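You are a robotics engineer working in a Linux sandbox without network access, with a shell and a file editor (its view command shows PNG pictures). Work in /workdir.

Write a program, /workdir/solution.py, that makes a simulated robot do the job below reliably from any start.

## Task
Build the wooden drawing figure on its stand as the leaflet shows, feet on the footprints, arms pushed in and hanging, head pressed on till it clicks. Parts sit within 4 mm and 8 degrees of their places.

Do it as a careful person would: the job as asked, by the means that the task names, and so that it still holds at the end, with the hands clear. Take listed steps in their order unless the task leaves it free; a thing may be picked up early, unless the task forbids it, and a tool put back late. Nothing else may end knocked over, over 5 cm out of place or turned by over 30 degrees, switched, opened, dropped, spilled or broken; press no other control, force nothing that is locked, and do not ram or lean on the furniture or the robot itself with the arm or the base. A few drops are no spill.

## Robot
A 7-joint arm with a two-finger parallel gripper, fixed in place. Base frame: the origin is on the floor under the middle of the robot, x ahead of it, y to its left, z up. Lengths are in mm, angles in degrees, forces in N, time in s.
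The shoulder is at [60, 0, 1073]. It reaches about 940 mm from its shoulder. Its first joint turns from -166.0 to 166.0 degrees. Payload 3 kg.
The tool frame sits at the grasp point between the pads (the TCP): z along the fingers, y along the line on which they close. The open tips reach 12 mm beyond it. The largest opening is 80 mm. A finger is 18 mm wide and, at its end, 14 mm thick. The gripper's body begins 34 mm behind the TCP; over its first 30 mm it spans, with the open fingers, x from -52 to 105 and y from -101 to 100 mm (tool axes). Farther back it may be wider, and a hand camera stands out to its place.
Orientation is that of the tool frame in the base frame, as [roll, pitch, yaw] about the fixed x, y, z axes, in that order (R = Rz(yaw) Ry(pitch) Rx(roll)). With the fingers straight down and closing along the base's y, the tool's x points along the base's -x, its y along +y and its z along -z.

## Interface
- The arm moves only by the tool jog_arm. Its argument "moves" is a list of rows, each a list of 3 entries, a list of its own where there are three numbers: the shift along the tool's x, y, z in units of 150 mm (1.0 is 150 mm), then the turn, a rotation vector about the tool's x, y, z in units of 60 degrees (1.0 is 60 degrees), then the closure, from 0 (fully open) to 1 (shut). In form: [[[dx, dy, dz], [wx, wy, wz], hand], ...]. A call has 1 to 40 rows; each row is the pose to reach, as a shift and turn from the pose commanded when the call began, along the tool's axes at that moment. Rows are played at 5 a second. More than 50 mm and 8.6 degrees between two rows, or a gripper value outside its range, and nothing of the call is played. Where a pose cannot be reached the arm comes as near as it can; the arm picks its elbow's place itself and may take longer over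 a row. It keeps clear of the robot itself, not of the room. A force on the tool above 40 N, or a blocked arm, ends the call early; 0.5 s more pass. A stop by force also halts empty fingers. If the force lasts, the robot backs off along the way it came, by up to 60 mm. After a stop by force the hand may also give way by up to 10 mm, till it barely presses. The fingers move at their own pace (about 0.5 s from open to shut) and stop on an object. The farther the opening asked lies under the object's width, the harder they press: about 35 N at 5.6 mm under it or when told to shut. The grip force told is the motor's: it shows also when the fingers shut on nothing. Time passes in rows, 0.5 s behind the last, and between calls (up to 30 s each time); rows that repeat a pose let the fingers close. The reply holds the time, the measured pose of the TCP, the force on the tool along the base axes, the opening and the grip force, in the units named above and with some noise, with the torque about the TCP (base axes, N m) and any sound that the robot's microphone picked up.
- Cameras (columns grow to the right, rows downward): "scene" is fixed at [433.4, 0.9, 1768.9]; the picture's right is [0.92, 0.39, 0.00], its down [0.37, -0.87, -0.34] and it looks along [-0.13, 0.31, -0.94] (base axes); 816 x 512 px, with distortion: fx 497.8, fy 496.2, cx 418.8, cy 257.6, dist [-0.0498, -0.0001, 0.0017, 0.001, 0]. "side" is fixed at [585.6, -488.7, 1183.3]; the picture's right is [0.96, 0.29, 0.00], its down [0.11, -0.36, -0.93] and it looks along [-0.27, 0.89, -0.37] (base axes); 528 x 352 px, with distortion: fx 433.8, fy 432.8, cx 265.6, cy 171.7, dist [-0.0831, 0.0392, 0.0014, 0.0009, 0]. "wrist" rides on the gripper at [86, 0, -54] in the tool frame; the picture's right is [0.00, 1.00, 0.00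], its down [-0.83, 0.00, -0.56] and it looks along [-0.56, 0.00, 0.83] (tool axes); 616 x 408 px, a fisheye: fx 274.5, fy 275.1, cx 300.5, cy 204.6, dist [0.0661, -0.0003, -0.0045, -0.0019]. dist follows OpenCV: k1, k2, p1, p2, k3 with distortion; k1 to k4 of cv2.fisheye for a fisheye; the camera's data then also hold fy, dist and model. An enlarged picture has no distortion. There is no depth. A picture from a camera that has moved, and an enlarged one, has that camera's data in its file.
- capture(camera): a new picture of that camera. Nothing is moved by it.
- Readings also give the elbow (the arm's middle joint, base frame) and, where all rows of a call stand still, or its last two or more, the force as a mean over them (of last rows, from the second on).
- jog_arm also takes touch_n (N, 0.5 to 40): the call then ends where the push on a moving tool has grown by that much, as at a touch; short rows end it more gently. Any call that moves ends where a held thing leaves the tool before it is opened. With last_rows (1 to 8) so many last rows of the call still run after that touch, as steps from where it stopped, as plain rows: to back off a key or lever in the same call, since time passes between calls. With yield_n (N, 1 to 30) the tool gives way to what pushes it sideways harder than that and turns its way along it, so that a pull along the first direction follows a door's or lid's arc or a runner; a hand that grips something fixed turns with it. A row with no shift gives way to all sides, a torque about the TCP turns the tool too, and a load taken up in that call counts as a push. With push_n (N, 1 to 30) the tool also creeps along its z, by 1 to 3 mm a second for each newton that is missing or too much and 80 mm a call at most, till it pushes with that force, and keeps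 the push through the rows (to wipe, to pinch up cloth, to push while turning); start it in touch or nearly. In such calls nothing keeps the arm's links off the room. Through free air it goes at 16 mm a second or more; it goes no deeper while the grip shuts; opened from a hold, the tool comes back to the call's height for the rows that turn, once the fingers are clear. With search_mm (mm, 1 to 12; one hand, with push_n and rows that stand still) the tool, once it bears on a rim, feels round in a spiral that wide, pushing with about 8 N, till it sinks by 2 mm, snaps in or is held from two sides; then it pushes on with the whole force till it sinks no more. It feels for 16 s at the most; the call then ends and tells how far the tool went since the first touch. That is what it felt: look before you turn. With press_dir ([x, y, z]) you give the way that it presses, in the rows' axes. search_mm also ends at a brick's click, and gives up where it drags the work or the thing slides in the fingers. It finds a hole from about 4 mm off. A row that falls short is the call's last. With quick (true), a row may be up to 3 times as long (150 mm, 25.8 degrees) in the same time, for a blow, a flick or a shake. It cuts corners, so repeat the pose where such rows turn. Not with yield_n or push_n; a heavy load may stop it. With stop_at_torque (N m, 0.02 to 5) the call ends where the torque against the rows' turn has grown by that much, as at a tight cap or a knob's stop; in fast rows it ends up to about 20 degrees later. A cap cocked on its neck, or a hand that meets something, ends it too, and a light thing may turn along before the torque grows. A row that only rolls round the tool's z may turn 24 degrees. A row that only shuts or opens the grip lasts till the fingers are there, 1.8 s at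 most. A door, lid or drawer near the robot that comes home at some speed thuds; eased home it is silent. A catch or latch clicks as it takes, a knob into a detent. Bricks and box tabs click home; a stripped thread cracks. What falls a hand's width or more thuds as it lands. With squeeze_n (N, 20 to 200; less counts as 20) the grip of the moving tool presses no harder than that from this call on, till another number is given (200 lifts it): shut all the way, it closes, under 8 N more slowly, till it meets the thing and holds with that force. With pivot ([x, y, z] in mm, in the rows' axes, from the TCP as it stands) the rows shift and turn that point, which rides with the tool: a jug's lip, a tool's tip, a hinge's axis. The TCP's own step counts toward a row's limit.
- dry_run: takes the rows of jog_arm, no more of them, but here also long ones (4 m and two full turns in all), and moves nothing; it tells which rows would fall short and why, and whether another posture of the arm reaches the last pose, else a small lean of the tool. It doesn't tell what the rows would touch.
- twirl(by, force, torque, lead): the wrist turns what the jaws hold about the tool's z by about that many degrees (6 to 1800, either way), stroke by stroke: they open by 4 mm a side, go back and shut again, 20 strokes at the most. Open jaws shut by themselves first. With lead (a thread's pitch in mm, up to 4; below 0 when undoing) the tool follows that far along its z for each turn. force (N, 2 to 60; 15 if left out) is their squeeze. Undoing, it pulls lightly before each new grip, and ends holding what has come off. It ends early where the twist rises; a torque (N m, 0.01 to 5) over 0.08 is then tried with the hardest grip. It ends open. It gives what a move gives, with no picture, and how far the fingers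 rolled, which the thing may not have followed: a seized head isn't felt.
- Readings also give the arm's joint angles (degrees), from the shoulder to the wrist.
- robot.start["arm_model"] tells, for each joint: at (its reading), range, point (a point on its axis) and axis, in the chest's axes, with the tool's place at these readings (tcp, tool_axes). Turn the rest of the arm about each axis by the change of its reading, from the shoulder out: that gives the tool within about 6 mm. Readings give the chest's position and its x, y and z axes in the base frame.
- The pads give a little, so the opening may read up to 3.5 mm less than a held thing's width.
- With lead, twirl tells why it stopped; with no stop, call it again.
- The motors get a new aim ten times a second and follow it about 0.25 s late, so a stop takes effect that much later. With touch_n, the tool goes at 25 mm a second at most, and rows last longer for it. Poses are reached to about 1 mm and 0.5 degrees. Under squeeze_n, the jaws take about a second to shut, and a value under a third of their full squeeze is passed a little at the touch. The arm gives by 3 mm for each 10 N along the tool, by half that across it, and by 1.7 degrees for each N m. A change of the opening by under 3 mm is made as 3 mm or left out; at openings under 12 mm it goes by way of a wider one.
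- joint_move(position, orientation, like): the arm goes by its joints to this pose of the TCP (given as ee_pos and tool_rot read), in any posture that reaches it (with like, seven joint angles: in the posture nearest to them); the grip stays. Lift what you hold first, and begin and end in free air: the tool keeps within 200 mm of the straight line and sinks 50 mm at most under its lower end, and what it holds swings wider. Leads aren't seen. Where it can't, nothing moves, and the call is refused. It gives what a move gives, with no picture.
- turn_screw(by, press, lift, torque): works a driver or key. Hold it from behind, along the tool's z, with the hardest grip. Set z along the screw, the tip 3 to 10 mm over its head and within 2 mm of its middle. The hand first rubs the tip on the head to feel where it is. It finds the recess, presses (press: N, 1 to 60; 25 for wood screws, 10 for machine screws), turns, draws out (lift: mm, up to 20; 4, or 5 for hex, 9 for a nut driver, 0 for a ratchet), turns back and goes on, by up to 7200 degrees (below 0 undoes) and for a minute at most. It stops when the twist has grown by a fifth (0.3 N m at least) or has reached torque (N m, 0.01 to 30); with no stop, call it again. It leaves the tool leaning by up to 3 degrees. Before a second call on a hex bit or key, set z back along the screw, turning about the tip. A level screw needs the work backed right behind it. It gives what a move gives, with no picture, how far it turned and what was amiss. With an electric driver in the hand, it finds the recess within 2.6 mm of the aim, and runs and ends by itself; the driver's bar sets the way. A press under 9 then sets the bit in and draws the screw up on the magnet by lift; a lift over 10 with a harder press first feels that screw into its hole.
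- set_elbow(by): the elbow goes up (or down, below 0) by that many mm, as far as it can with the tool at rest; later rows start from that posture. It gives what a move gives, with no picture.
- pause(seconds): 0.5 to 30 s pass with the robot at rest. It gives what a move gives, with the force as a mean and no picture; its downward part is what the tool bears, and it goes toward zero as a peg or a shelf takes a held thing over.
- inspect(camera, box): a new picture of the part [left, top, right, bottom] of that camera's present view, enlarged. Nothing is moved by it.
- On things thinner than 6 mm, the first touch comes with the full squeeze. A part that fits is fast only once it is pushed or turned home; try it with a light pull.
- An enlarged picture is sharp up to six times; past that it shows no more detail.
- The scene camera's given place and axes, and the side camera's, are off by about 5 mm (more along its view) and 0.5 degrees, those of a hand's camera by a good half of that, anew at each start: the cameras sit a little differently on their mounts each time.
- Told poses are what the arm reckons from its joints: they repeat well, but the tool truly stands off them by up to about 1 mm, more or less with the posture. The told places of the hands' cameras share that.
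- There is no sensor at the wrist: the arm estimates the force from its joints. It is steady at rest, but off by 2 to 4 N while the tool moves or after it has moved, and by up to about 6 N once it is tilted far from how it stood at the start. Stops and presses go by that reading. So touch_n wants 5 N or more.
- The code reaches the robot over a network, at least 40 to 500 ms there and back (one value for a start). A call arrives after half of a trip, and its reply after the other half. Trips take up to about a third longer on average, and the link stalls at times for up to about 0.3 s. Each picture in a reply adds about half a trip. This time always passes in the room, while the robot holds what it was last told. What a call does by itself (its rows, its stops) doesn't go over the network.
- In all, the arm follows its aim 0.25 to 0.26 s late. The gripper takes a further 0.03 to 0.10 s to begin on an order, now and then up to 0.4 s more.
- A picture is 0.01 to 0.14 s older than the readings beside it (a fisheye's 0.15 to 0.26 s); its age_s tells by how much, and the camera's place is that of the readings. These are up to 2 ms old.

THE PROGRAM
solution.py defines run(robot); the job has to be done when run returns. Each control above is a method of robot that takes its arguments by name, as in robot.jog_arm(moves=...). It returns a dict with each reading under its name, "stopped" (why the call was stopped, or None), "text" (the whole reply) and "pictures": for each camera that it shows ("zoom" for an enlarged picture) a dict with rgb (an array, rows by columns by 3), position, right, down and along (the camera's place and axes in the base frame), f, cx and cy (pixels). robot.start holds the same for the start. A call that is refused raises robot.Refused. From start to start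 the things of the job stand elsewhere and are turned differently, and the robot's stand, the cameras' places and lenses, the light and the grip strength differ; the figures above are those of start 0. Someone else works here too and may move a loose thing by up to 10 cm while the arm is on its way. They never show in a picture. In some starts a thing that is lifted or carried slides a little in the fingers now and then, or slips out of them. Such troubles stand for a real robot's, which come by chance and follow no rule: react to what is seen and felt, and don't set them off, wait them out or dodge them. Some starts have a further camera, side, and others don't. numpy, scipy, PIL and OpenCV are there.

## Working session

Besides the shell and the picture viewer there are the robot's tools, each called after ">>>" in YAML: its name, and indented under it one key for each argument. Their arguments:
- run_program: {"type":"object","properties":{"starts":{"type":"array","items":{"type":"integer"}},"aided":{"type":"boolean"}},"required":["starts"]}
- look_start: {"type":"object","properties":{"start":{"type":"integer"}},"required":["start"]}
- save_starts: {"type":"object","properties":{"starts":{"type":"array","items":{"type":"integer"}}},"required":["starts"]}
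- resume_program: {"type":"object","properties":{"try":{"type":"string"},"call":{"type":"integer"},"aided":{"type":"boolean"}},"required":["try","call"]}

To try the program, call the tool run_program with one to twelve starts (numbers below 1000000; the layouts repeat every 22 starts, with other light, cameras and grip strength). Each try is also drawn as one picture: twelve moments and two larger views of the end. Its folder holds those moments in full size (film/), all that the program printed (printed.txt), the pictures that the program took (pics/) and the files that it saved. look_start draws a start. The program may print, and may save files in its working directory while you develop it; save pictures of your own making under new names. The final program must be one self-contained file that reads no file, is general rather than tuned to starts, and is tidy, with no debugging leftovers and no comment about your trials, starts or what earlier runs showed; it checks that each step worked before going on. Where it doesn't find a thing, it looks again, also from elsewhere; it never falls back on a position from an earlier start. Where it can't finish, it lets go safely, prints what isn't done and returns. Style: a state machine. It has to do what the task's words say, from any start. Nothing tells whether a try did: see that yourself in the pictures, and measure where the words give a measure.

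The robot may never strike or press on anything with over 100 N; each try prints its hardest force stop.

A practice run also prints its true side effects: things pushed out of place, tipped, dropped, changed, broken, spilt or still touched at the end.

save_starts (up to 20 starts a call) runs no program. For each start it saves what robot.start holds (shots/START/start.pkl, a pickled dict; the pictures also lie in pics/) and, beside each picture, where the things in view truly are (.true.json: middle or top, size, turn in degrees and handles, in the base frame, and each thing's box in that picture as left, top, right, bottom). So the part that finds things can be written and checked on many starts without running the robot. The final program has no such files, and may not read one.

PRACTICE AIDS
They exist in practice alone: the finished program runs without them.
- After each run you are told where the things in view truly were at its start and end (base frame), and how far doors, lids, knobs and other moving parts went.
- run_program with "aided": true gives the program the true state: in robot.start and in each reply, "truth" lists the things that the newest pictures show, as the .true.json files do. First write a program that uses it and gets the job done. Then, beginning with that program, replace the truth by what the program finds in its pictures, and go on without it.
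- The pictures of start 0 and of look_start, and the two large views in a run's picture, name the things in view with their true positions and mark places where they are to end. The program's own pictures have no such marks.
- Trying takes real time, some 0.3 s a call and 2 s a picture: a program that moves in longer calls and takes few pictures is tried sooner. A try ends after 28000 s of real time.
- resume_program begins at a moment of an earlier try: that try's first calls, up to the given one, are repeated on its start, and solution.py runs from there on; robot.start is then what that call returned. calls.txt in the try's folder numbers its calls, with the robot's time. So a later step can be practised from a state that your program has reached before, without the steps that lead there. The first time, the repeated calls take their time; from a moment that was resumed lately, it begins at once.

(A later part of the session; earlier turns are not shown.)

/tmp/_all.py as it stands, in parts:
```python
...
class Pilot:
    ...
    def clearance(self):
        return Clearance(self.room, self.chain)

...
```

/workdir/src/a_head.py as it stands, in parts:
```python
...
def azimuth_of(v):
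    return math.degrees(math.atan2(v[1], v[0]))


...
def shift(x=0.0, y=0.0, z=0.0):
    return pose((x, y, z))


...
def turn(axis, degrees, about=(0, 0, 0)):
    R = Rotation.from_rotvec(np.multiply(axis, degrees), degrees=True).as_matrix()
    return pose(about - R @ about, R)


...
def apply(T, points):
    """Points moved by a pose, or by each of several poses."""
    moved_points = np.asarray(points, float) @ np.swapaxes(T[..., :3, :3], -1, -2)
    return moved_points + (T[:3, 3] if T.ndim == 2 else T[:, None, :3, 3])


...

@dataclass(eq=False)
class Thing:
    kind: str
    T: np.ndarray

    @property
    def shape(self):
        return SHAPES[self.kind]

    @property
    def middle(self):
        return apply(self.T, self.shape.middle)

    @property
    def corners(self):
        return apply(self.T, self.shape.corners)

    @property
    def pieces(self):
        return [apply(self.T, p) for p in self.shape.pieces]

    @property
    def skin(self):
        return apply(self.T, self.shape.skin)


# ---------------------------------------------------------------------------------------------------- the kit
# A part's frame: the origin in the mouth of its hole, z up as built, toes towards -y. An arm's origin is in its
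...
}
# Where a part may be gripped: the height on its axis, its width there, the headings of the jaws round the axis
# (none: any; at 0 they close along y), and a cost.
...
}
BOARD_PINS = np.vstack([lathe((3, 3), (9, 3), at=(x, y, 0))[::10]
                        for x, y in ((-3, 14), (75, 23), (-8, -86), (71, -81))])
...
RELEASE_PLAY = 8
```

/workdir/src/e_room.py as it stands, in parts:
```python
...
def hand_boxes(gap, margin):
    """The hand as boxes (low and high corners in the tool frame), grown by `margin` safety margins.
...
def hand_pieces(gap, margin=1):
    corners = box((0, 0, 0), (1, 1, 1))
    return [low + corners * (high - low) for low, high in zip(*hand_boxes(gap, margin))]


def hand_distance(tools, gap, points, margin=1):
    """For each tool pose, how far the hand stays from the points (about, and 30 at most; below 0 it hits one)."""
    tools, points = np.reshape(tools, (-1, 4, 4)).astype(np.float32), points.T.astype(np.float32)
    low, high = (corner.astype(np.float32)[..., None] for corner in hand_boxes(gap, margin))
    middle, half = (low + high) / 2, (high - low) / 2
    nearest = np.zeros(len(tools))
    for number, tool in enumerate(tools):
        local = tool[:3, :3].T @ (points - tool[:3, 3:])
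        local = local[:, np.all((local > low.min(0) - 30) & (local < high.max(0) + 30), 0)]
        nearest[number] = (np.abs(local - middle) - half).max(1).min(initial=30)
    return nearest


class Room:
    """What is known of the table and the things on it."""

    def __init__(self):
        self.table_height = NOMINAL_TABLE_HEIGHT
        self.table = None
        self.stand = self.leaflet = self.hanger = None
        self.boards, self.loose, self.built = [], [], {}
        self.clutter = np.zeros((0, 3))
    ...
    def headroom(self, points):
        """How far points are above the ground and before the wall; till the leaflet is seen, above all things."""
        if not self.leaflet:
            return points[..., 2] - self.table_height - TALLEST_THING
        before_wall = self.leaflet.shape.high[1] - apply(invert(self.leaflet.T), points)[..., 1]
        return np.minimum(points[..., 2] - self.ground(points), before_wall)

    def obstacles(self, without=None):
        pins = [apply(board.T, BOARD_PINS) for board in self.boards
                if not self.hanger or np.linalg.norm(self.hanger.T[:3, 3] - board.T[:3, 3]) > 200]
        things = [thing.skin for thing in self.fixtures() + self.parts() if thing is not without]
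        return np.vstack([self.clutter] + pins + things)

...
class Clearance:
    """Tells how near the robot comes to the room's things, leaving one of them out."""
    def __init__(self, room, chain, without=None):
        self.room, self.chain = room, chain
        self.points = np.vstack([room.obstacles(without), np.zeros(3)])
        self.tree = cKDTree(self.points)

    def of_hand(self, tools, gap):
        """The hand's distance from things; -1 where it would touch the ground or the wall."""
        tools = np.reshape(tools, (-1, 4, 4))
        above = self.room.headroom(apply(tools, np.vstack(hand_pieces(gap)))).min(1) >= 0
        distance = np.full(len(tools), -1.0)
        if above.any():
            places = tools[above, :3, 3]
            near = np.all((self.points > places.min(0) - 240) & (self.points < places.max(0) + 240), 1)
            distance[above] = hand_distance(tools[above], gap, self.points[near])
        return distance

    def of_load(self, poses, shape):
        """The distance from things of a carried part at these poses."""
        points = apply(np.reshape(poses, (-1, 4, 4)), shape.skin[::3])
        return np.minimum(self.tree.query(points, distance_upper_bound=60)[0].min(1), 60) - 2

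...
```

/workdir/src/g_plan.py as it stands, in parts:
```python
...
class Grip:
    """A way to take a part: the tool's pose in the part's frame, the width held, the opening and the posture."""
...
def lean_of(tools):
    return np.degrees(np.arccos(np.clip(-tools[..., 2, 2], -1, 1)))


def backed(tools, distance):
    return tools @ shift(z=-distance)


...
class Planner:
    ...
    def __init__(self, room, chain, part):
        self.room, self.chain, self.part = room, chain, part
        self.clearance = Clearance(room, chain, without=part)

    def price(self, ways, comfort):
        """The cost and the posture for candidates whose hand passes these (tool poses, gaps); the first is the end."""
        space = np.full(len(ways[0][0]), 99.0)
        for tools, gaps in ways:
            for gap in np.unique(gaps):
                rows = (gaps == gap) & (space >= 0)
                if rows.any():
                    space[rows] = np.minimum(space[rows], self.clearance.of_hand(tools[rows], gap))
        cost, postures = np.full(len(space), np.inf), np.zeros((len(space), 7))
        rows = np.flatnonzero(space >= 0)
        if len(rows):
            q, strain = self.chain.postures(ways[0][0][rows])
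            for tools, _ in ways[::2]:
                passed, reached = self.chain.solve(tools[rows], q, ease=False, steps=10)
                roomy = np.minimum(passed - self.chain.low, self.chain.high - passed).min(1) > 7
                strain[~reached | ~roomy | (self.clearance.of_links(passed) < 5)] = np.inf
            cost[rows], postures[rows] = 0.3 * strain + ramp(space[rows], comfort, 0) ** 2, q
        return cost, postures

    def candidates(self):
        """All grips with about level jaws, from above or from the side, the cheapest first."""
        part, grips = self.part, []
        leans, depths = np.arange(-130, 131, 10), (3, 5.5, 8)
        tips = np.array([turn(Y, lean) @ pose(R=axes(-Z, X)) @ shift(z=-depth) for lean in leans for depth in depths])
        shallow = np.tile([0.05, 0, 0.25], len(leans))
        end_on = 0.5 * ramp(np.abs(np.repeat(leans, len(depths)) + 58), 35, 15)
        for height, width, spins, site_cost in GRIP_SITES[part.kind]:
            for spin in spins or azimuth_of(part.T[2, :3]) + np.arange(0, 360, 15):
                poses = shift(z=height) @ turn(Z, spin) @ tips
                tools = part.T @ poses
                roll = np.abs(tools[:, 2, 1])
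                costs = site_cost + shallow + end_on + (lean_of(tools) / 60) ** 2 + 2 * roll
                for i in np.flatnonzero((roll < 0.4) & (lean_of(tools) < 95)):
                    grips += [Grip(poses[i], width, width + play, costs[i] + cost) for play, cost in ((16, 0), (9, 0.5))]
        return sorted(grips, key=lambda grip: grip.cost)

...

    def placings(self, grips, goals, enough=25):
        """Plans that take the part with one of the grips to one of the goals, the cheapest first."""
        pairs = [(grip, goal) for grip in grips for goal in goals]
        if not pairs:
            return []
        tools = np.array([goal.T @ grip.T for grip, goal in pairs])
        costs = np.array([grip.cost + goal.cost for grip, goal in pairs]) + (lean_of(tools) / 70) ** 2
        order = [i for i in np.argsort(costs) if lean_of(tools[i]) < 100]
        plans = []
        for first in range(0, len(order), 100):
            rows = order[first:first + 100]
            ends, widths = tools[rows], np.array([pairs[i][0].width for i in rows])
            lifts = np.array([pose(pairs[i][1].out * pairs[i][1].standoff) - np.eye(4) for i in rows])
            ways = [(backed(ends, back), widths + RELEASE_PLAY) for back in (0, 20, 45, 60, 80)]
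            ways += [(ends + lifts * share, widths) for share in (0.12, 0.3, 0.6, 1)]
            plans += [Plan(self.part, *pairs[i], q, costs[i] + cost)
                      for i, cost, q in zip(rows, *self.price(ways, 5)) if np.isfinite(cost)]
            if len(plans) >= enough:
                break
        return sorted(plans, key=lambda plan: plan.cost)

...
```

```bash
cd /workdir && python - <<'E'
s=open('src/e_room.py').read()
a=s.index('def hand_distance'); b=s.index('class Room:')
s=s[:a]+'''class Cloud:
    """Points on things, sorted into cells so that only those near the hand need be looked at."""

    def __init__(self, points, cell=12):
        _, first, self.cell_of = np.unique(points // cell, axis=0, return_index=True, return_inverse=True)
        self.points, self.span = points.T.astype(np.float32), 1.5 * cell
        self.samples = self.points[:, first]

    def from_hand(self, tools, gap, margin=1):
        """For each tool pose, how far the hand stays from the points (about, 30 at most; below 0 it hits one)."""
        low, high = (corner.astype(np.float32).T[..., None] for corner in hand_boxes(gap, margin))
        middle, half = (low + high) / 2, (high - low) / 2

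        def distances(tool, points):
            x, y, z = np.abs((tool[:3, :3].T @ (points - tool[:3, 3:]))[:, None] - middle) - half
            return np.maximum(np.maximum(x, y), z).min(0)

        nearest = []
        for tool in np.reshape(tools, (-1, 4, 4)).astype(np.float32):
            cells = np.flatnonzero(np.abs(self.samples - tool[:3, 3:]).max(0) < 230)
            rough = distances(tool, self.samples[:, cells])
            bound = rough.min(initial=30)
            if bound >= 0:
                near = np.zeros(self.samples.shape[1], bool)
                near[cells[rough < bound + self.span]] = True
                bound = distances(tool, self.points[:, near[self.cell_of.ravel()]]).min(initial=30)
            nearest.append(bound)
        return np.array(nearest, float)


'''+s[b:]
a=s.index("        self.points = np.vstack([room.obstacles(without), np.zeros(3)])"); b=s.index("    def of_load")
s=s[:a]+'''        points = np.vstack([room.obstacles(without), np.zeros(3)])
        self.cloud, self.tree = Cloud(points), cKDTree(points)

    def of_hand(self, tools, gaps):
        """The hand's distance from things at these poses and openings; -1 where it would touch the ground or wall."""
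        tools = np.reshape(tools, (-1, 4, 4))
        gaps, distance = np.broadcast_to(gaps, len(tools)), np.full(len(tools), -1.0)
        for gap in np.unique(gaps):
            rows = np.flatnonzero(gaps == gap)
            rows = rows[self.room.headroom(apply(tools[rows], np.vstack(hand_pieces(gap)))).min(1) >= 0]
            distance[rows] = self.cloud.from_hand(tools[rows], gap)
        return distance

'''+s[b:]
open('src/e_room.py','w').write(s)

s=open('src/a_head.py').read()
a=s.index("# Where a part may be gripped"); b=s.index("BOARD_PINS =")
s=s[:a]+s[b:]
s=s.replace('''@dataclass(eq=False)
class Slot:''','''@dataclass
class Site:
    """Where a part may be gripped: a height on its axis and its width there. The jaws may have any heading round the
    axis unless `spins` are given (at 0 they close along y), and are square to it unless `skew` says otherwise."""
    height: float
    width: float
    cost: float = 0
    spins: tuple = ()
    skew: float = 0


GRIP_SITES = {
    "lower leg": [Site(69, 21), Site(56, 21.5, 0.1), Site(42, 19.5, 0.5), Site(93, 7, 1.5)],
    "thigh": [Site(52, 25), Site(43, 25.5), Site(28, 24.5, 0.4), Site(79, 7, 1.5)],
    "hip block": [Site(47, 7), Site(58, 7, 0.3), Site(16, 37, 0.4, (0, 180)), Site(14, 59, 1, (90, 270))],
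    "waist ball": [Site(9, 34)],
    "chest block": [Site(44, 37, 0, (0, 180)), Site(32, 37, 0.5, (0, 180)), Site(44, 62, 0.6, (90, 270)),
                    Site(69, 7, 2)],
    "head": [Site(33, 31), *[Site(32, 35, 1, skew=a) for a in (-25, 25)],
             *[Site(31, 41, 2, skew=a) for a in (-45, 45)], Site(26.3, 54, 4, skew=90)],
    "arm": [Site(-30, 17, 0.3), Site(-44, 16), Site(-55, 14.5), Site(-66, 13.5), Site(-76, 13.5, 0.15),
            Site(-88, 12.5, 0.5), Site(-100, 11, 1.2)],
}


@dataclass(eq=False)
class Slot:''')
open('src/a_head.py','w').write(s)

s=open('src/g_plan.py').read()
s=s.replace('''        self.clearance = Clearance(room, chain, without=part)
''','''        self.clearance, self.skin = Clearance(room, chain, without=part), Cloud(part.shape.skin)
''')
s=s.replace('''            for gap in np.unique(gaps):
                rows = (gaps == gap) & (space >= 0)
                if rows.any():
                    space[rows] = np.minimum(space[rows], self.clearance.of_hand(tools[rows], gap))
''','''            rows = space >= 0
            space[rows] = np.minimum(space[rows], self.clearance.of_hand(tools[rows], gaps[rows]))
''')
a=s.index("        for height, width, spins, site_cost in"); b=s.index("    def placings")
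s=s[:a]+'''        for site in GRIP_SITES[part.kind]:
            for spin in site.spins or azimuth_of(part.T[2, :3]) + np.arange(0, 360, 15):
                poses = shift(z=site.height) @ turn(Z, spin) @ turn(X, site.skew) @ tips
                roll, lean = np.abs((part.T @ poses)[:, 2, 1]), lean_of(part.T @ poses)
                costs = site.cost + shallow + end_on + (lean / 60) ** 2 + 2 * roll
                grips += [Grip(poses[i], site.width, site.width + play, costs[i] + cost)
                          for i in np.flatnonzero((roll < 0.4) & (lean < 95)) for play, cost in ((16, 0), (9, 0.5))]
        return sorted(grips, key=lambda grip: grip.cost)

    def suits(self, grip):
        """Whether the hand meets the part with its pads alone."""
        way = [backed(grip.T, back) for back in (0, 12, 25)]
        return (self.skin.from_hand(way, grip.width + RELEASE_PLAY, 0.6).min() >= 0
                and self.skin.from_hand(grip.T, grip.width + 1.5, 0).min() >= 0)

    def grips(self, enough=70):
        """Grips that the hand can get to."""
        candidates, found = self.candidates(), []
        for first in range(0, len(candidates), 150):
            batch = np.array(candidates[first:first + 150])
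            tools, gaps = self.part.T @ np.array([g.T for g in batch]), np.array([g.opening for g in batch])
            rows = [i for i, space in enumerate(self.clearance.of_hand(tools, gaps)) if space >= 0 and self.suits(batch[i])]
            ways = [(backed(tools[rows], back), gaps[rows]) for back in (0, 20, 45, 80, 120)]
            found += [Grip(grip.T, grip.width, grip.opening, grip.cost + cost, q)
                      for grip, cost, q in zip(batch[rows], *self.price(ways, 14)) if np.isfinite(cost)]
            if len(found) >= enough:
                break
        return found

'''+s[b:]
open('src/g_plan.py','w').write(s)
E
cd dev; (python t12.py 1 4 7 8 > /tmp/a.txt & python t12.py 9 10 12 15 > /tmp/b.txt; wait); cat /tmp/a.txt /tmp/b.txt | grep -v "tilt   0 cost  0" | cut -c1-170
```

```text
== start 1
   head            tilt  73 cost  1.28 | tcp z  34.9 lean  70 open 31/47 | pick lean  3 | place lean 70 from   14 cam down spin 15 | exit [ 0.  0. 50.] t 1.6
   right arm       tilt  87 cost  5.75 | tcp z -38.9 lean  50 open 16/32 | pick lean 37 | place lean 28 from  128 cam down spin -25 | exit [-28. -28.  50.] t 5.1
   left arm        tilt  88 cost  3.21 | tcp z -90.7 lean 110 open 12/28 | pick lean 22 | place lean 55 from  -63 cam up spin -60 | exit [  0.   0. 140.] t 0.7
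   trim left arm        tilt   0 cost  1.61 | tcp z -40.5 lean  50 open 16/32 | pick lean 50 | place lean 50 from   -6 cam down spin 0 | exit  t 1.4
   trim right arm       tilt   0 cost  2.55 | tcp z -52.2 lean  60 open 14/30 | pick lean 60 | place lean 60 from  174 cam up spin 0 | exit  t 3.0
== start 4
   left lower leg  tilt  89 cost  1.47 | tcp z  74.1 lean  50 open 21/37 | pick lean 39 | place lean 50 from  179 cam down spin 0 | exit [ 0.  0. 50.] t 4.0
   head            tilt  75 cost  3.47 | tcp z  34.5 lean  63 open 35/51 | pick lean 18 | place lean 63 from  149 cam up spin 165 | exit [  0.   0. 160.] t 1.2
   right arm       tilt  88 cost  3.03 | tcp z -51.0 lean  60 open 14/30 | pick lean 28 | place lean 37 from  120 cam down spin -25 | exit [ 0.  0. 50.] t 9.5
   left arm        tilt  91 cost  1.57 | tcp z -43.0 lean  80 open 16/32 | pick lean 11 | place lean 38 from  -60 cam down spin -45 | exit [40.  0. 80.] t 1.2
   trim left arm        tilt   0 cost  1.54 | tcp z -40.5 lean  50 open 16/32 | pick lean 50 | place lean 50 from    5 cam down spin 0 | exit  t 1.5
   trim right arm       tilt   0 cost  2.57 | tcp z -52.2 lean  60 open 14/30 | pick lean 60 | place lean 60 from  170 cam up spin 0 | exit  t 3.2
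== start 7
   NO PLAN head None
   right arm       tilt  87 cost  5.40 | tcp z -67.0 lean 100 open 14/30 | pick lean 13 | place lean 57 from  111 cam down spin -45 | exit [  0.   0. 160.] t 8.7
   left arm        tilt  87 cost  3.55 | tcp z -77.0 lean 100 open 14/30 | pick lean 13 | place lean 81 from -167 cam down spin -75 | exit [ 0.  0. 50.] t 0.9
   trim left arm        tilt   0 cost  1.63 | tcp z -40.5 lean  50 open 16/32 | pick lean 50 | place lean 50 from    8 cam down spin 0 | exit  t 1.2
   trim right arm       tilt   0 cost  2.58 | tcp z -40.5 lean  50 open 16/32 | pick lean 50 | place lean 50 from -172 cam down spin 0 | exit  t 1.3
== start 8
   head            tilt  77 cost  3.02 | tcp z  34.4 lean  80 open 31/47 | pick lean 15 | place lean 80 from -178 cam up spin 195 | exit [  0.   0. 110.] t 1.3
   left arm        tilt  89 cost  3.50 | tcp z -65.0 lean  80 open 14/30 | pick lean  9 | place lean 39 from  -58 cam down spin -45 | exit [ 0.  0. 50.] t 13.0
   right arm       tilt  89 cost  1.91 | tcp z -52.3 lean  70 open 14/30 | pick lean 19 | place lean 16 from  144 cam down spin -60 | exit [ 0.  0. 50.] t 2.8
   trim left arm        tilt   0 cost  1.55 | tcp z -40.5 lean  50 open 16/32 | pick lean 50 | place lean 50 from    1 cam down spin 0 | exit  t 1.5
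   trim right arm       tilt   0 cost  2.52 | tcp z -52.2 lean  60 open 14/30 | pick lean 60 | place lean 60 from -179 cam up spin 0 | exit  t 3.3
== start 9
   waist ball      tilt  35 cost  0.25 | tcp z  14.2 lean  20 open 34/50 | pick lean 15 | place lean 20 from -175 cam up spin 180 | exit [ 0.  0. 50.] t 0.6
   head            tilt  77 cost  1.06 | tcp z  34.9 lean  70 open 31/47 | pick lean  7 | place lean 70 from   30 cam down spin 30 | exit [ 0.  0. 50.] t 1.0
   right arm       tilt  89 cost 22.00 | tcp z -40.0 lean  60 open 16/32 | pick lean 29 | place lean 26 from  114 cam down spin -35 | exit [ 0.  0. 80.] t 2.3
   NO PLAN left arm None
   trim left arm        tilt   0 cost  1.62 | tcp z -40.5 lean  50 open 16/32 | pick lean 50 | place lean 50 from    6 cam down spin 0 | exit  t 1.5
   trim right arm       tilt   0 cost  2.53 | tcp z -52.2 lean  60 open 14/30 | pick lean 60 | place lean 60 from  171 cam up spin 0 | exit  t 3.8
== start 10
   head            tilt  75 cost  2.91 | tcp z  37.6 lean  46 open 35/51 | pick lean 37 | place lean 46 from   81 cam down spin 105 | exit [  0.   0. 150.] t 1.0
   right arm       tilt  88 cost  3.40 | tcp z -52.3 lean  70 open 14/30 | pick lean 18 | place lean 46 from  106 cam down spin -25 | exit [ 0.  0. 50.] t 11.5
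   left arm        tilt  89 cost  2.00 | tcp z -55.0 lean  90 open 14/30 | pick lean  1 | place lean 56 from  -75 cam up spin -35 | exit [  0.   0. 130.] t 1.9
   trim left arm        tilt   0 cost  1.70 | tcp z -40.5 lean  50 open 16/32 | pick lean 50 | place lean 50 from    7 cam down spin 0 | exit  t 1.4
   trim right arm       tilt   0 cost  2.48 | tcp z -52.2 lean  60 open 14/30 | pick lean 60 | place lean 60 from  172 cam up spin 0 | exit  t 3.3
== start 12
   right thigh     tilt   0 cost  1.46 | tcp z  57.5 lean   0 open 25/41 | pick lean  0 | place lean  0 from  -98 cam - spin 165 | exit [ 0.  0. 50.] t 6.9
   left thigh      tilt  97 cost  1.46 | tcp z  44.0 lean  80 open 26/42 | pick lean 17 | place lean 80 from    1 cam down spin 0 | exit [ 0.  0. 50.] t 0.8
   head            tilt  73 cost  1.04 | tcp z  34.9 lean  70 open 31/47 | pick lean  3 | place lean 70 from   28 cam down spin 30 | exit [ 0.  0. 50.] t 0.8
   left arm        tilt  90 cost 22.19 | tcp z -67.0 lean 100 open 14/30 | pick lean 10 | place lean 44 from  -64 cam up spin -60 | exit [  0.   0. 120.] t 3.9
   NO PLAN right arm None
   trim left arm        tilt   0 cost  1.56 | tcp z -40.5 lean  50 open 16/32 | pick lean 50 | place lean 50 from   -3 cam down spin 0 | exit  t 1.4
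   trim right arm       tilt   0 cost  2.70 | tcp z -25.8 lean  40 open 17/33 | pick lean 40 | place lean 40 from  177 cam down spin 0 | exit  t 2.7
== start 15
   right thigh     tilt   0 cost  2.64 | tcp z  57.5 lean   0 open 25/41 | pick lean  0 | place lean  0 from -138 cam - spin 135 | exit [ 0.  0. 50.] t 6.9
   left thigh      tilt  93 cost  2.64 | tcp z  43.0 lean  90 open 26/42 | pick lean 15 | place lean 90 from   19 cam down spin 30 | exit [ 0.  0. 50.] t 1.4
   waist ball      tilt  23 cost  0.08 | tcp z  14.4 lean  10 open 34/50 | pick lean 13 | place lean 10 from -173 cam up spin 180 | exit [ 0.  0. 50.] t 0.7
   head            tilt  77 cost  1.38 | tcp z  35.8 lean  60 open 31/47 | pick lean 17 | place lean 60 from   70 cam down spin 75 | exit [ 0.  0. 50.] t 0.8
   left arm        tilt  91 cost  3.45 | tcp z -67.0 lean 100 open 14/30 | pick lean  9 | place lean 41 from  -73 cam up spin -60 | exit [  0.   0. 120.] t 8.0
   right arm       tilt  95 cost  1.34 | tcp z -53.1 lean  70 open 14/30 | pick lean 25 | place lean 37 from  113 cam down spin -35 | exit [ 0.  0. 50.] t 1.1
   trim left arm        tilt   0 cost  1.66 | tcp z -40.5 lean  50 open 16/32 | pick lean 50 | place lean 50 from    5 cam down spin 0 | exit  t 1.2
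   trim right arm       tilt   0 cost  2.49 | tcp z -52.2 lean  60 open 14/30 | pick lean 60 | place lean 60 from -175 cam up spin 0 | exit  t 2.9
```

```bash
cd /workdir && ls -la . src dev && wc -l src/*.py && cat src/a_head.py src/b_chain.py
```

```text
.:
total 100
drwxr-xr-x  8 agent agent  4096 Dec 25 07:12 .
drwxr-xr-x 22 root  root   4096 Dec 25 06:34 ..
drwxr-xr-x  2 agent agent  4096 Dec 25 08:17 dev
drwxr-xr-x  2 agent agent  4096 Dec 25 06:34 pics
drwxr-xr-x 30 agent agent  4096 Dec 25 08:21 runs
drwxr-xr-x 18 agent agent  4096 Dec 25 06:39 shots
-rw-r--r--  1 agent agent 65998 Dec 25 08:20 solution.py
drwxr-xr-x  2 agent agent  4096 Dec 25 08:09 src
drwxr-xr-x  3 agent agent  4096 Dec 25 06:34 start0

dev:
total 196
drwxr-xr-x 2 agent agent 4096 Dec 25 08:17 .
drwxr-xr-x 8 agent agent 4096 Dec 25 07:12 ..
-rw-r--r-- 1 agent agent 2667 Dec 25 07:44 base.py
-rw-r--r-- 1 agent agent 1505 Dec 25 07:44 c1.py
-rw-r--r-- 1 agent agent 1068 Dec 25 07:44 e1.py
-rw-r--r-- 1 agent agent 2295 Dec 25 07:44 e10.py
-rw-r--r-- 1 agent agent  498 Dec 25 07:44 e11.py
-rw-r--r-- 1 agent agent  600 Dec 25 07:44 e12.py
-rw-r--r-- 1 agent agent 1197 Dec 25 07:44 e13.py
-rw-r--r-- 1 agent agent  875 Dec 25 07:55 e14.py
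-rw-r--r-- 1 agent agent 1092 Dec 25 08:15 e15.py
-rw-r--r-- 1 agent agent 1200 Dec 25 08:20 e16.py
-rw-r--r-- 1 agent agent 1873 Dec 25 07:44 e2.py
-rw-r--r-- 1 agent agent 1873 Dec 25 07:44 e3.py
-rw-r--r-- 1 agent agent 2458 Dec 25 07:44 e4.py
-rw-r--r-- 1 agent agent 2149 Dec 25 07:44 e5.py
-rw-r--r-- 1 agent agent 1623 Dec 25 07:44 e6.py
-rw-r--r-- 1 agent agent 3746 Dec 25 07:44 e7.py
-rw-r--r-- 1 agent agent 3456 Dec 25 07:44 e8.py
-rw-r--r-- 1 agent agent 2035 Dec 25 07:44 e9.py
-rw-r--r-- 1 agent agent 1100 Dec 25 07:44 g1.py
-rw-r--r-- 1 agent agent 1542 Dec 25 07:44 g2.py
-rw-r--r-- 1 agent agent  656 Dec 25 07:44 g3.py
-rw-r--r-- 1 agent agent 3071 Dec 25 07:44 g4.py
-rw-r--r-- 1 agent agent 1615 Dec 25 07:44 g5.py
-rw-r--r-- 1 agent agent 2642 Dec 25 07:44 g6.py
-rw-r--r-- 1 agent agent 1965 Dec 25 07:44 g7.py
-rw-r--r-- 1 agent agent 4997 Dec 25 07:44 geo.py
-rw-r--r-- 1 agent agent 3929 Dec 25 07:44 kin.py
-rw-r--r-- 1 agent agent 1808 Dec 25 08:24 lib.py
-rw-r--r-- 1 agent agent  760 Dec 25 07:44 model0.py
-rw-r--r-- 1 agent agent  727 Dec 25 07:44 mont.py
-rw-r--r-- 1 agent agent  843 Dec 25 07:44 t1.py
-rw-r--r-- 1 agent agent 1104 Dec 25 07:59 t10.py
-rw-r--r-- 1 agent agent 1844 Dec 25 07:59 t11.py
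-rw-r--r-- 1 agent agent 2531 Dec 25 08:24 t12.py
-rw-r--r-- 1 agent agent 1202 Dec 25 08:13 t13.py
-rw-r--r-- 1 agent agent 1174 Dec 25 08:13 t14.py
-rw-r--r-- 1 agent agent  766 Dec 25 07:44 t2.py
-rw-r--r-- 1 agent agent  429 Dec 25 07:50 t3.py
-rw-r--r-- 1 agent agent 2095 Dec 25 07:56 t4.py
-rw-r--r-- 1 agent agent 1299 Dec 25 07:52 t5.py
-rw-r--r-- 1 agent agent 2029 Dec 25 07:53 t6.py
-rw-r--r-- 1 agent agent  949 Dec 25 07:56 t7.py
-rw-r--r-- 1 agent agent  673 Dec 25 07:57 t8.py
-rw-r--r-- 1 agent agent  588 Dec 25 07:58 t9.py
-rw-r--r-- 1 agent agent 1864 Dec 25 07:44 xp.py
-rw-r--r-- 1 agent agent 3948 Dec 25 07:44 xq.py

src:
total 84
drwxr-xr-x 2 agent agent  4096 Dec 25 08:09 .
drwxr-xr-x 8 agent agent  4096 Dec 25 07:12 ..
-rw-r--r-- 1 agent agent 10040 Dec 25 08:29 a_head.py
-rw-r--r-- 1 agent agent  4082 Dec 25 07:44 b_chain.py
-rw-r--r-- 1 agent agent 12716 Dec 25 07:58 c_vision.py
-rw-r--r-- 1 agent agent 12124 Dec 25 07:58 d_find.py
-rw-r--r-- 1 agent agent  7571 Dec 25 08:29 e_room.py
-rw-r--r-- 1 agent agent  8446 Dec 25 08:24 f_hand.py
-rw-r--r-- 1 agent agent 11134 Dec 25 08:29 g_plan.py
  253 src/a_head.py
   71 src/b_chain.py
  252 src/c_vision.py
  222 src/d_find.py
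  152 src/e_room.py
  164 src/f_hand.py
  223 src/g_plan.py
 1337 total
"""Builds the wooden drawing figure on its stand.

Things are found and measured by matching their known outlines to pictures of the hand camera. A state machine
then takes the parts in the leaflet's order: look, grip, measure the part in the hand, put it on, check it.
Lengths are in mm, angles in degrees, forces in N. A pose is a 4 x 4 matrix, in the base frame unless named otherwise.
"""
import copy
import math
from dataclasses import dataclass

import cv2
import numpy as np
from scipy import ndimage
from scipy.spatial import ConvexHull, cKDTree
from scipy.spatial.transform import Rotation

X, Y, Z = np.eye(3)


# ---------------------------------------------------------------------------------------------------- geometry

def unit(v):
    return np.asarray(v, float) / np.linalg.norm(v)


def heading(azimuth):
    return np.array([math.cos(math.radians(azimuth)), math.sin(math.radians(azimuth)), 0.0])


def azimuth_of(v):
    return math.degrees(math.atan2(v[1], v[0]))


def angle_between(a, b):
    return math.degrees(math.acos(np.clip(unit(a) @ unit(b), -1, 1)))


def pose(p=(0, 0, 0), R=np.eye(3)):
    T = np.eye(4)
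    T[:3, :3], T[:3, 3] = R, p
    return T


def shift(x=0.0, y=0.0, z=0.0):
    return pose((x, y, z))


def moved(T, by):
    return pose(by) @ T


def turn(axis, degrees, about=(0, 0, 0)):
    R = Rotation.from_rotvec(np.multiply(axis, degrees), degrees=True).as_matrix()
    return pose(about - R @ about, R)


def axes(z, x):
    """The rotation with this z axis whose x axis is nearest to x."""
    z = unit(z)
    x = unit(x - z * (x @ z))
    return np.column_stack([x, np.cross(z, x), z])


def apply(T, points):
    """Points moved by a pose, or by each of several poses."""
    moved_points = np.asarray(points, float) @ np.swapaxes(T[..., :3, :3], -1, -2)
    return moved_points + (T[:3, 3] if T.ndim == 2 else T[:, None, :3, 3])


def invert(T):
    return pose(-T[:3, :3].T @ T[:3, 3], T[:3, :3].T)


def rotation_vector(R):
    return Rotation.from_matrix(R).as_rotvec(degrees=True)


def grid(*ticks):
    return np.stack(np.meshgrid(*ticks, indexing="ij"), -1).reshape(-1, len(ticks))


def box(low, high):
    return grid(*zip(low, high)).astype(float)


def lathe(*rings, at=(0, 0, 0)):
    """Points of a convex turned body; a ring is (z, radius) or (z, half width along x, half width along y)."""
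    a = np.linspace(0, 2 * np.pi, 40, endpoint=False)
    return np.vstack([np.column_stack([r[1] * np.cos(a), r[-1] * np.sin(a), np.full(len(a), r[0])])
                      for r in rings]) + at


def peg(root, tip):
    return lathe((root, 3.5), (tip - 1.7, 3.5), (tip, 2.35))


class Shape:
    """A body made of convex pieces, in its own frame."""

    def __init__(self, *pieces, cell=3.0):
        self.pieces = pieces
        self.corners = np.vstack(pieces)
        self.low, self.high = self.corners.min(0), self.corners.max(0)
        self.middle = (self.low + self.high) / 2
        self.radius = np.linalg.norm(self.corners - self.middle, axis=1).max()
        self.faces = [ConvexHull(p, qhull_options="QJ").equations for p in pieces]
        cells = grid(*[np.arange(m - cell * n, m + cell * n + 1, cell)
                       for m, n in zip(self.middle, np.ceil((self.high - self.middle) / cell) + 3)])
        depth, normal = self.distance(cells)
        self.inside = cells[depth < 0]
        self.around = cells[(depth > 1.5 * cell) & (depth < 3 * cell)]
        near = np.abs(depth) < cell * 0.6
        self.skin = cells[near] - depth[near, None] * normal[near]

    def distance(self, points):
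        """How far points lie outside the body (about), and the outward direction there."""
        depth, normal = np.full(len(points), np.inf), np.zeros((len(points), 3))
        for faces in self.faces:
            gaps = points @ faces[:, :3].T + faces[:, 3]
            face, gap = gaps.argmax(1), gaps.max(1)
            nearer = gap < depth
            depth[nearer], normal[nearer] = gap[nearer], faces[face[nearer], :3]
        return depth, normal


@dataclass(eq=False)
class Thing:
    kind: str
    T: np.ndarray

    @property
    def shape(self):
        return SHAPES[self.kind]

    @property
    def middle(self):
        return apply(self.T, self.shape.middle)

    @property
    def corners(self):
        return apply(self.T, self.shape.corners)

    @property
    def pieces(self):
        return [apply(self.T, p) for p in self.shape.pieces]

    @property
    def skin(self):
        return apply(self.T, self.shape.skin)


# ---------------------------------------------------------------------------------------------------- the kit
# A part's frame: the origin in the mouth of its hole, z up as built, toes towards -y. An arm's origin is in its
# shoulder ball, with the peg along x. The stand's origin is on its top, between the pins.

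HALF_FOOT = np.array([[7.9, 10.6, 0], [10.1, -19.1, 0], [5.2, -34.6, 0], [6.5, 10.7, 11], [8.6, -6.4, 10.2],
                      [9.4, -20.8, 6.9], [5.5, -34.5, 4.9]])
SHAPES = {
    "lower leg": Shape(np.vstack([HALF_FOOT, HALF_FOOT * [-1, 1, 1]]),
                       lathe((10.5, 5), (13.1, 7.1), (16.7, 8), (19.1, 7.5), (21.2, 6.5)),
                       lathe((21.2, 6.8), (59.2, 10.52), (71, 9.2)),
                       lathe((70.5, 7.6), (72.4, 8.5), (77.8, 9.5), (81.4, 8.9), (84, 7.45)), peg(84, 100)),
    "thigh": Shape(lathe((0, 9.55), (44.2, 12.6), (56.9, 10.55)),
                   lathe((57, 8.5), (60.1, 10), (63.7, 10.5), (68, 9.5), (70.9, 7.45)), peg(70.9, 84.9)),
    "hip block": Shape(lathe((0, 26, 16.1), (2.8, 28.9, 17.9), (12, 29.35, 18.2), (25.7, 26.6, 16.5),
                             (34, 21.2, 13.1)), peg(34, 70)),
    "waist ball": Shape(lathe((0, 14.6), (4.6, 16.45), (9, 16.95), (13.4, 16.45), (18, 14.5))),
    "chest block": Shape(lathe((0, 19.8, 11.9), (18, 26.6, 16), (38.8, 30.9, 18.55), (54, 30.6, 18.35),
                               (62, 22, 13.2)), peg(62, 74)),
    "head": Shape(lathe((0, 7.52), (11, 7.52)),
                  lathe((11, 7.55), (15, 11), (23.8, 14.15), (34, 15.5), (43, 14.3), (49.6, 10.45), (52.6, 4.8))),
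    "arm": Shape(lathe(*[(11 * math.sin(a), 11 * math.cos(a)) for a in np.linspace(-1.4, 1.4, 11)]),
                 peg(8, 27)[:, [2, 0, 1]],
                 lathe((-8, 7.4), (-21.6, 8.3), (-56, 6.5)), lathe((-56, 6.4), (-67, 6.7), (-80, 6), (-108, 4.1)),
                 lathe((-108, 3, 4.5), (-117.3, 3.7, 8.7), (-128, 2.9, 6.4), (-132, 0.9, 2.2))),
    "stand": Shape(lathe((-22, 72), (0, 72)), *[lathe((0, 3), (20, 3), at=(x, 0, 0)) for x in (-17, 17)], cell=5),
    "board": Shape(box((-130, -150, -9), (130, 150, 0)), cell=8),
    "hanger": Shape(box((-12, -12, 0), (12, 12, 128)), box((-30.5, -12, 128), (30.5, 12, 152)), cell=4),
    "leaflet": Shape(np.vstack([box((-210, 0, 0), (210, 4, 0)), box((-210, 189, 265), (210, 193, 265))]), cell=12),
}
FOOTPRINTS = [lathe((0, 12.1, 26.1), at=(x, -12, 0)) for x in (-17, 17)]
ROUND = ("thigh", "waist ball", "head")
# The ways a part can rest: what points up then, and the step in degrees at which its heading is tried.
RESTING = {
    "lower leg": [(Z, 15), ((1, 0.15, 0), 12), ((-1, 0.15, 0), 12), (-Y, 12)],
    "thigh": [(Z, 360), ((1, 0, -0.03), 12)],
    "hip block": [(Z, 15), (Y, 15)],
    "waist ball": [(Z, 360), ((0.5, 0, 0.87), 45), (X, 30)],
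    "chest block": [(Z, 15), ((0, 1, 0.1), 15)],
    "head": [((0.97, 0, 0.22), 15), (Z, 360)],
    "arm": [((-0.25, 0.97, 0), 8), ((-0.25, -0.97, 0), 8), (X, 8)],
}
BOARD_PINS = np.vstack([lathe((3, 3), (9, 3), at=(x, y, 0))[::10]
                        for x, y in ((-3, 14), (75, 23), (-8, -86), (71, -81))])


@dataclass
class Site:
    """Where a part may be gripped: a height on its axis and its width there. The jaws may have any heading round the
    axis unless `spins` are given (at 0 they close along y), and are square to it unless `skew` says otherwise."""
    height: float
    width: float
    cost: float = 0
    spins: tuple = ()
    skew: float = 0


GRIP_SITES = {
    "lower leg": [Site(69, 21), Site(56, 21.5, 0.1), Site(42, 19.5, 0.5), Site(93, 7, 1.5)],
    "thigh": [Site(52, 25), Site(43, 25.5), Site(28, 24.5, 0.4), Site(79, 7, 1.5)],
    "hip block": [Site(47, 7), Site(58, 7, 0.3), Site(16, 37, 0.4, (0, 180)), Site(14, 59, 1, (90, 270))],
    "waist ball": [Site(9, 34)],
    "chest block": [Site(44, 37, 0, (0, 180)), Site(32, 37, 0.5, (0, 180)), Site(44, 62, 0.6, (90, 270)),
                    Site(69, 7, 2)],
    "head": [Site(33, 31), *[Site(32, 35, 1, skew=a) for a in (-25, 25)],
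             *[Site(31, 41, 2, skew=a) for a in (-45, 45)], Site(26.3, 54, 4, skew=90)],
    "arm": [Site(-30, 17, 0.3), Site(-44, 16), Site(-55, 14.5), Site(-66, 13.5), Site(-76, 13.5, 0.15),
            Site(-88, 12.5, 0.5), Site(-100, 11, 1.2)],
}


@dataclass(eq=False)
class Slot:
    """A place in the figure: its pose on the stand, the slots whose pegs or holes take it, and the way in."""
    name: str
    kind: str
    T: np.ndarray
    carriers: tuple
    travel: float

    @property
    def axis(self):
        """The direction in which the part comes off, in its own frame."""
        return -X if self.kind == "arm" else Z


SIDES = {"right": -1, "left": 1}
STEPS = [
    [Slot(f"{side} lower leg", "lower leg", shift(17 * s), (), 20) for side, s in SIDES.items()],
    [Slot(f"{side} thigh", "thigh", shift(17 * s, 0, 84), (f"{side} lower leg",), 16) for side, s in SIDES.items()],
    [Slot("hip block", "hip block", shift(z=155), ("right thigh", "left thigh"), 14)],
    [Slot("waist ball", "waist ball", shift(z=189), ("hip block",), 36)],
    [Slot("chest block", "chest block", shift(z=207), ("hip block",), 18)],
    [Slot("head", "head", shift(z=269), ("chest block",), 12)],
    [Slot(f"{side} arm", "arm", shift(42 * s, 0, 253.5) @ turn(Z, 90 + 90 * s), ("chest block",), 16)
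     for side, s in SIDES.items()],
]
SLOTS = {slot.name: slot for step in STEPS for slot in step}

NOMINAL_TABLE_HEIGHT = 741
TALLEST_THING = 280
TRANSIT_MARGIN = 18
RELEASE_PLAY = 8


# ---------------------------------------------------------------------------------------------------- kinematics

class Chain:
    """The arm's joints: where the links are, and which angles give a pose."""

    def __init__(self, start):
        model = start["arm_model"]
        chest = np.array(start["chest position"], float)
        self.at = np.array(model["at"], float)
        self.low, self.high = np.array(model["range"], float).T
        self.point = np.array(model["point"], float) + chest
        self.axis = np.array([unit(axis) for axis in model["axis"]])
        self.cross = np.array([np.cross(np.eye(3), axis) for axis in self.axis])
        self.tool = pose(model["tcp"] + chest, Rotation.from_matrix(np.transpose(model["tool_axes"])).as_matrix())

    def forward(self, q):
        """Tool poses, and each joint's point and axis, for rows of angles."""
        change = np.radians(np.atleast_2d(q) - self.at)
        R, t = np.tile(np.eye(3), (len(change), 1, 1)), np.zeros((len(change), 3))
        points, directions = [], []
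        for j, K in enumerate(self.cross):
            points.append(R @ self.point[j] + t)
            directions.append(R @ self.axis[j])
            sin, cos = np.sin(change[:, j, None, None]), np.cos(change[:, j, None, None])
            R = R @ (np.eye(3) + sin * K + (1 - cos) * (K @ K))
            t = points[-1] - R @ self.point[j]
        T = np.tile(np.eye(4), (len(change), 1, 1))
        T[:, :3, :3], T[:, :3, 3] = R, t
        return T @ self.tool, np.stack(points, 1), np.stack(directions, 1)

    def strain(self, q):
        """How far a posture is from an easy one, with the elbow up and no joint near its end."""
        room = np.minimum(q - self.low, self.high - q)
        return (np.sum((np.clip(25 - room, 0, None) / 15) ** 2, -1)
                + (q[..., 2] / 70) ** 2 + (q[..., 4] / 130) ** 2)

    def solve(self, goals, seeds, ease=True, steps=45):
        """Angles for each goal from each seed, and whether they reach it."""
        q = np.array(seeds, float)
        goals = np.broadcast_to(goals, (len(q), 4, 4))
        for step in range(steps + 1):
            T, points, directions = self.forward(q)
            miss = np.hstack([(goals[:, :3, 3] - T[:, :3, 3]) / 300,
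                              Rotation.from_matrix(goals[:, :3, :3] @ T[:, :3, :3].transpose(0, 2, 1)).as_rotvec()])
            size = np.linalg.norm(miss, axis=1)
            if step == steps:
                return q, size < 0.002
            Jt = np.concatenate([np.cross(directions, T[:, None, :3, 3] - points) / 300, directions], 2)
            J = Jt.transpose(0, 2, 1)
            inverse = Jt @ np.linalg.inv(J @ Jt + 0.002 * np.eye(6))
            move = np.degrees(inverse @ (miss * np.minimum(1, 0.5 / (size + 1e-9))[:, None])[..., None])[..., 0]
            if ease and step < steps - 8:
                slope = self.strain(q[:, None] + np.eye(7)) - self.strain(q[:, None] - np.eye(7))
                move -= ((np.eye(7) - inverse @ J) @ np.clip(120 * slope, -8, 8)[..., None])[..., 0]
            q = np.clip(q + move, self.low + 2, self.high - 2)

    def postures(self, goals, near=None):
        """The easiest posture for each goal, rather one near these angles, and its strain (infinite where none)."""
        goals = np.reshape(goals, (-1, 4, 4))
        wrist = goals[:, :3, 3] - 210 * goals[:, :3, 2] - self.point[0]
        seeds = np.array([[0, 10, 0, 120, roll, bend, last] for roll, bend in ((0, 50), (80, 60), (-80, 60))
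                          for last in (-150, -45, 60)], float)
        q = np.tile(seeds, (len(goals), 1, 1))
        q[:, :, 0] = np.degrees(np.arctan2(wrist[:, 1], wrist[:, 0]))[:, None]
        q, good = self.solve(np.repeat(goals, len(seeds), 0), q.reshape(-1, 7))
        cost = np.where(good, self.strain(q), np.inf).reshape(len(goals), -1)
        way = 0 if near is None else np.abs(q - near).max(1).reshape(cost.shape) / 200
        best, rows = (cost + way).argmin(1), np.arange(len(goals))
        return q.reshape(len(goals), -1, 7)[rows, best], cost[rows, best]
```

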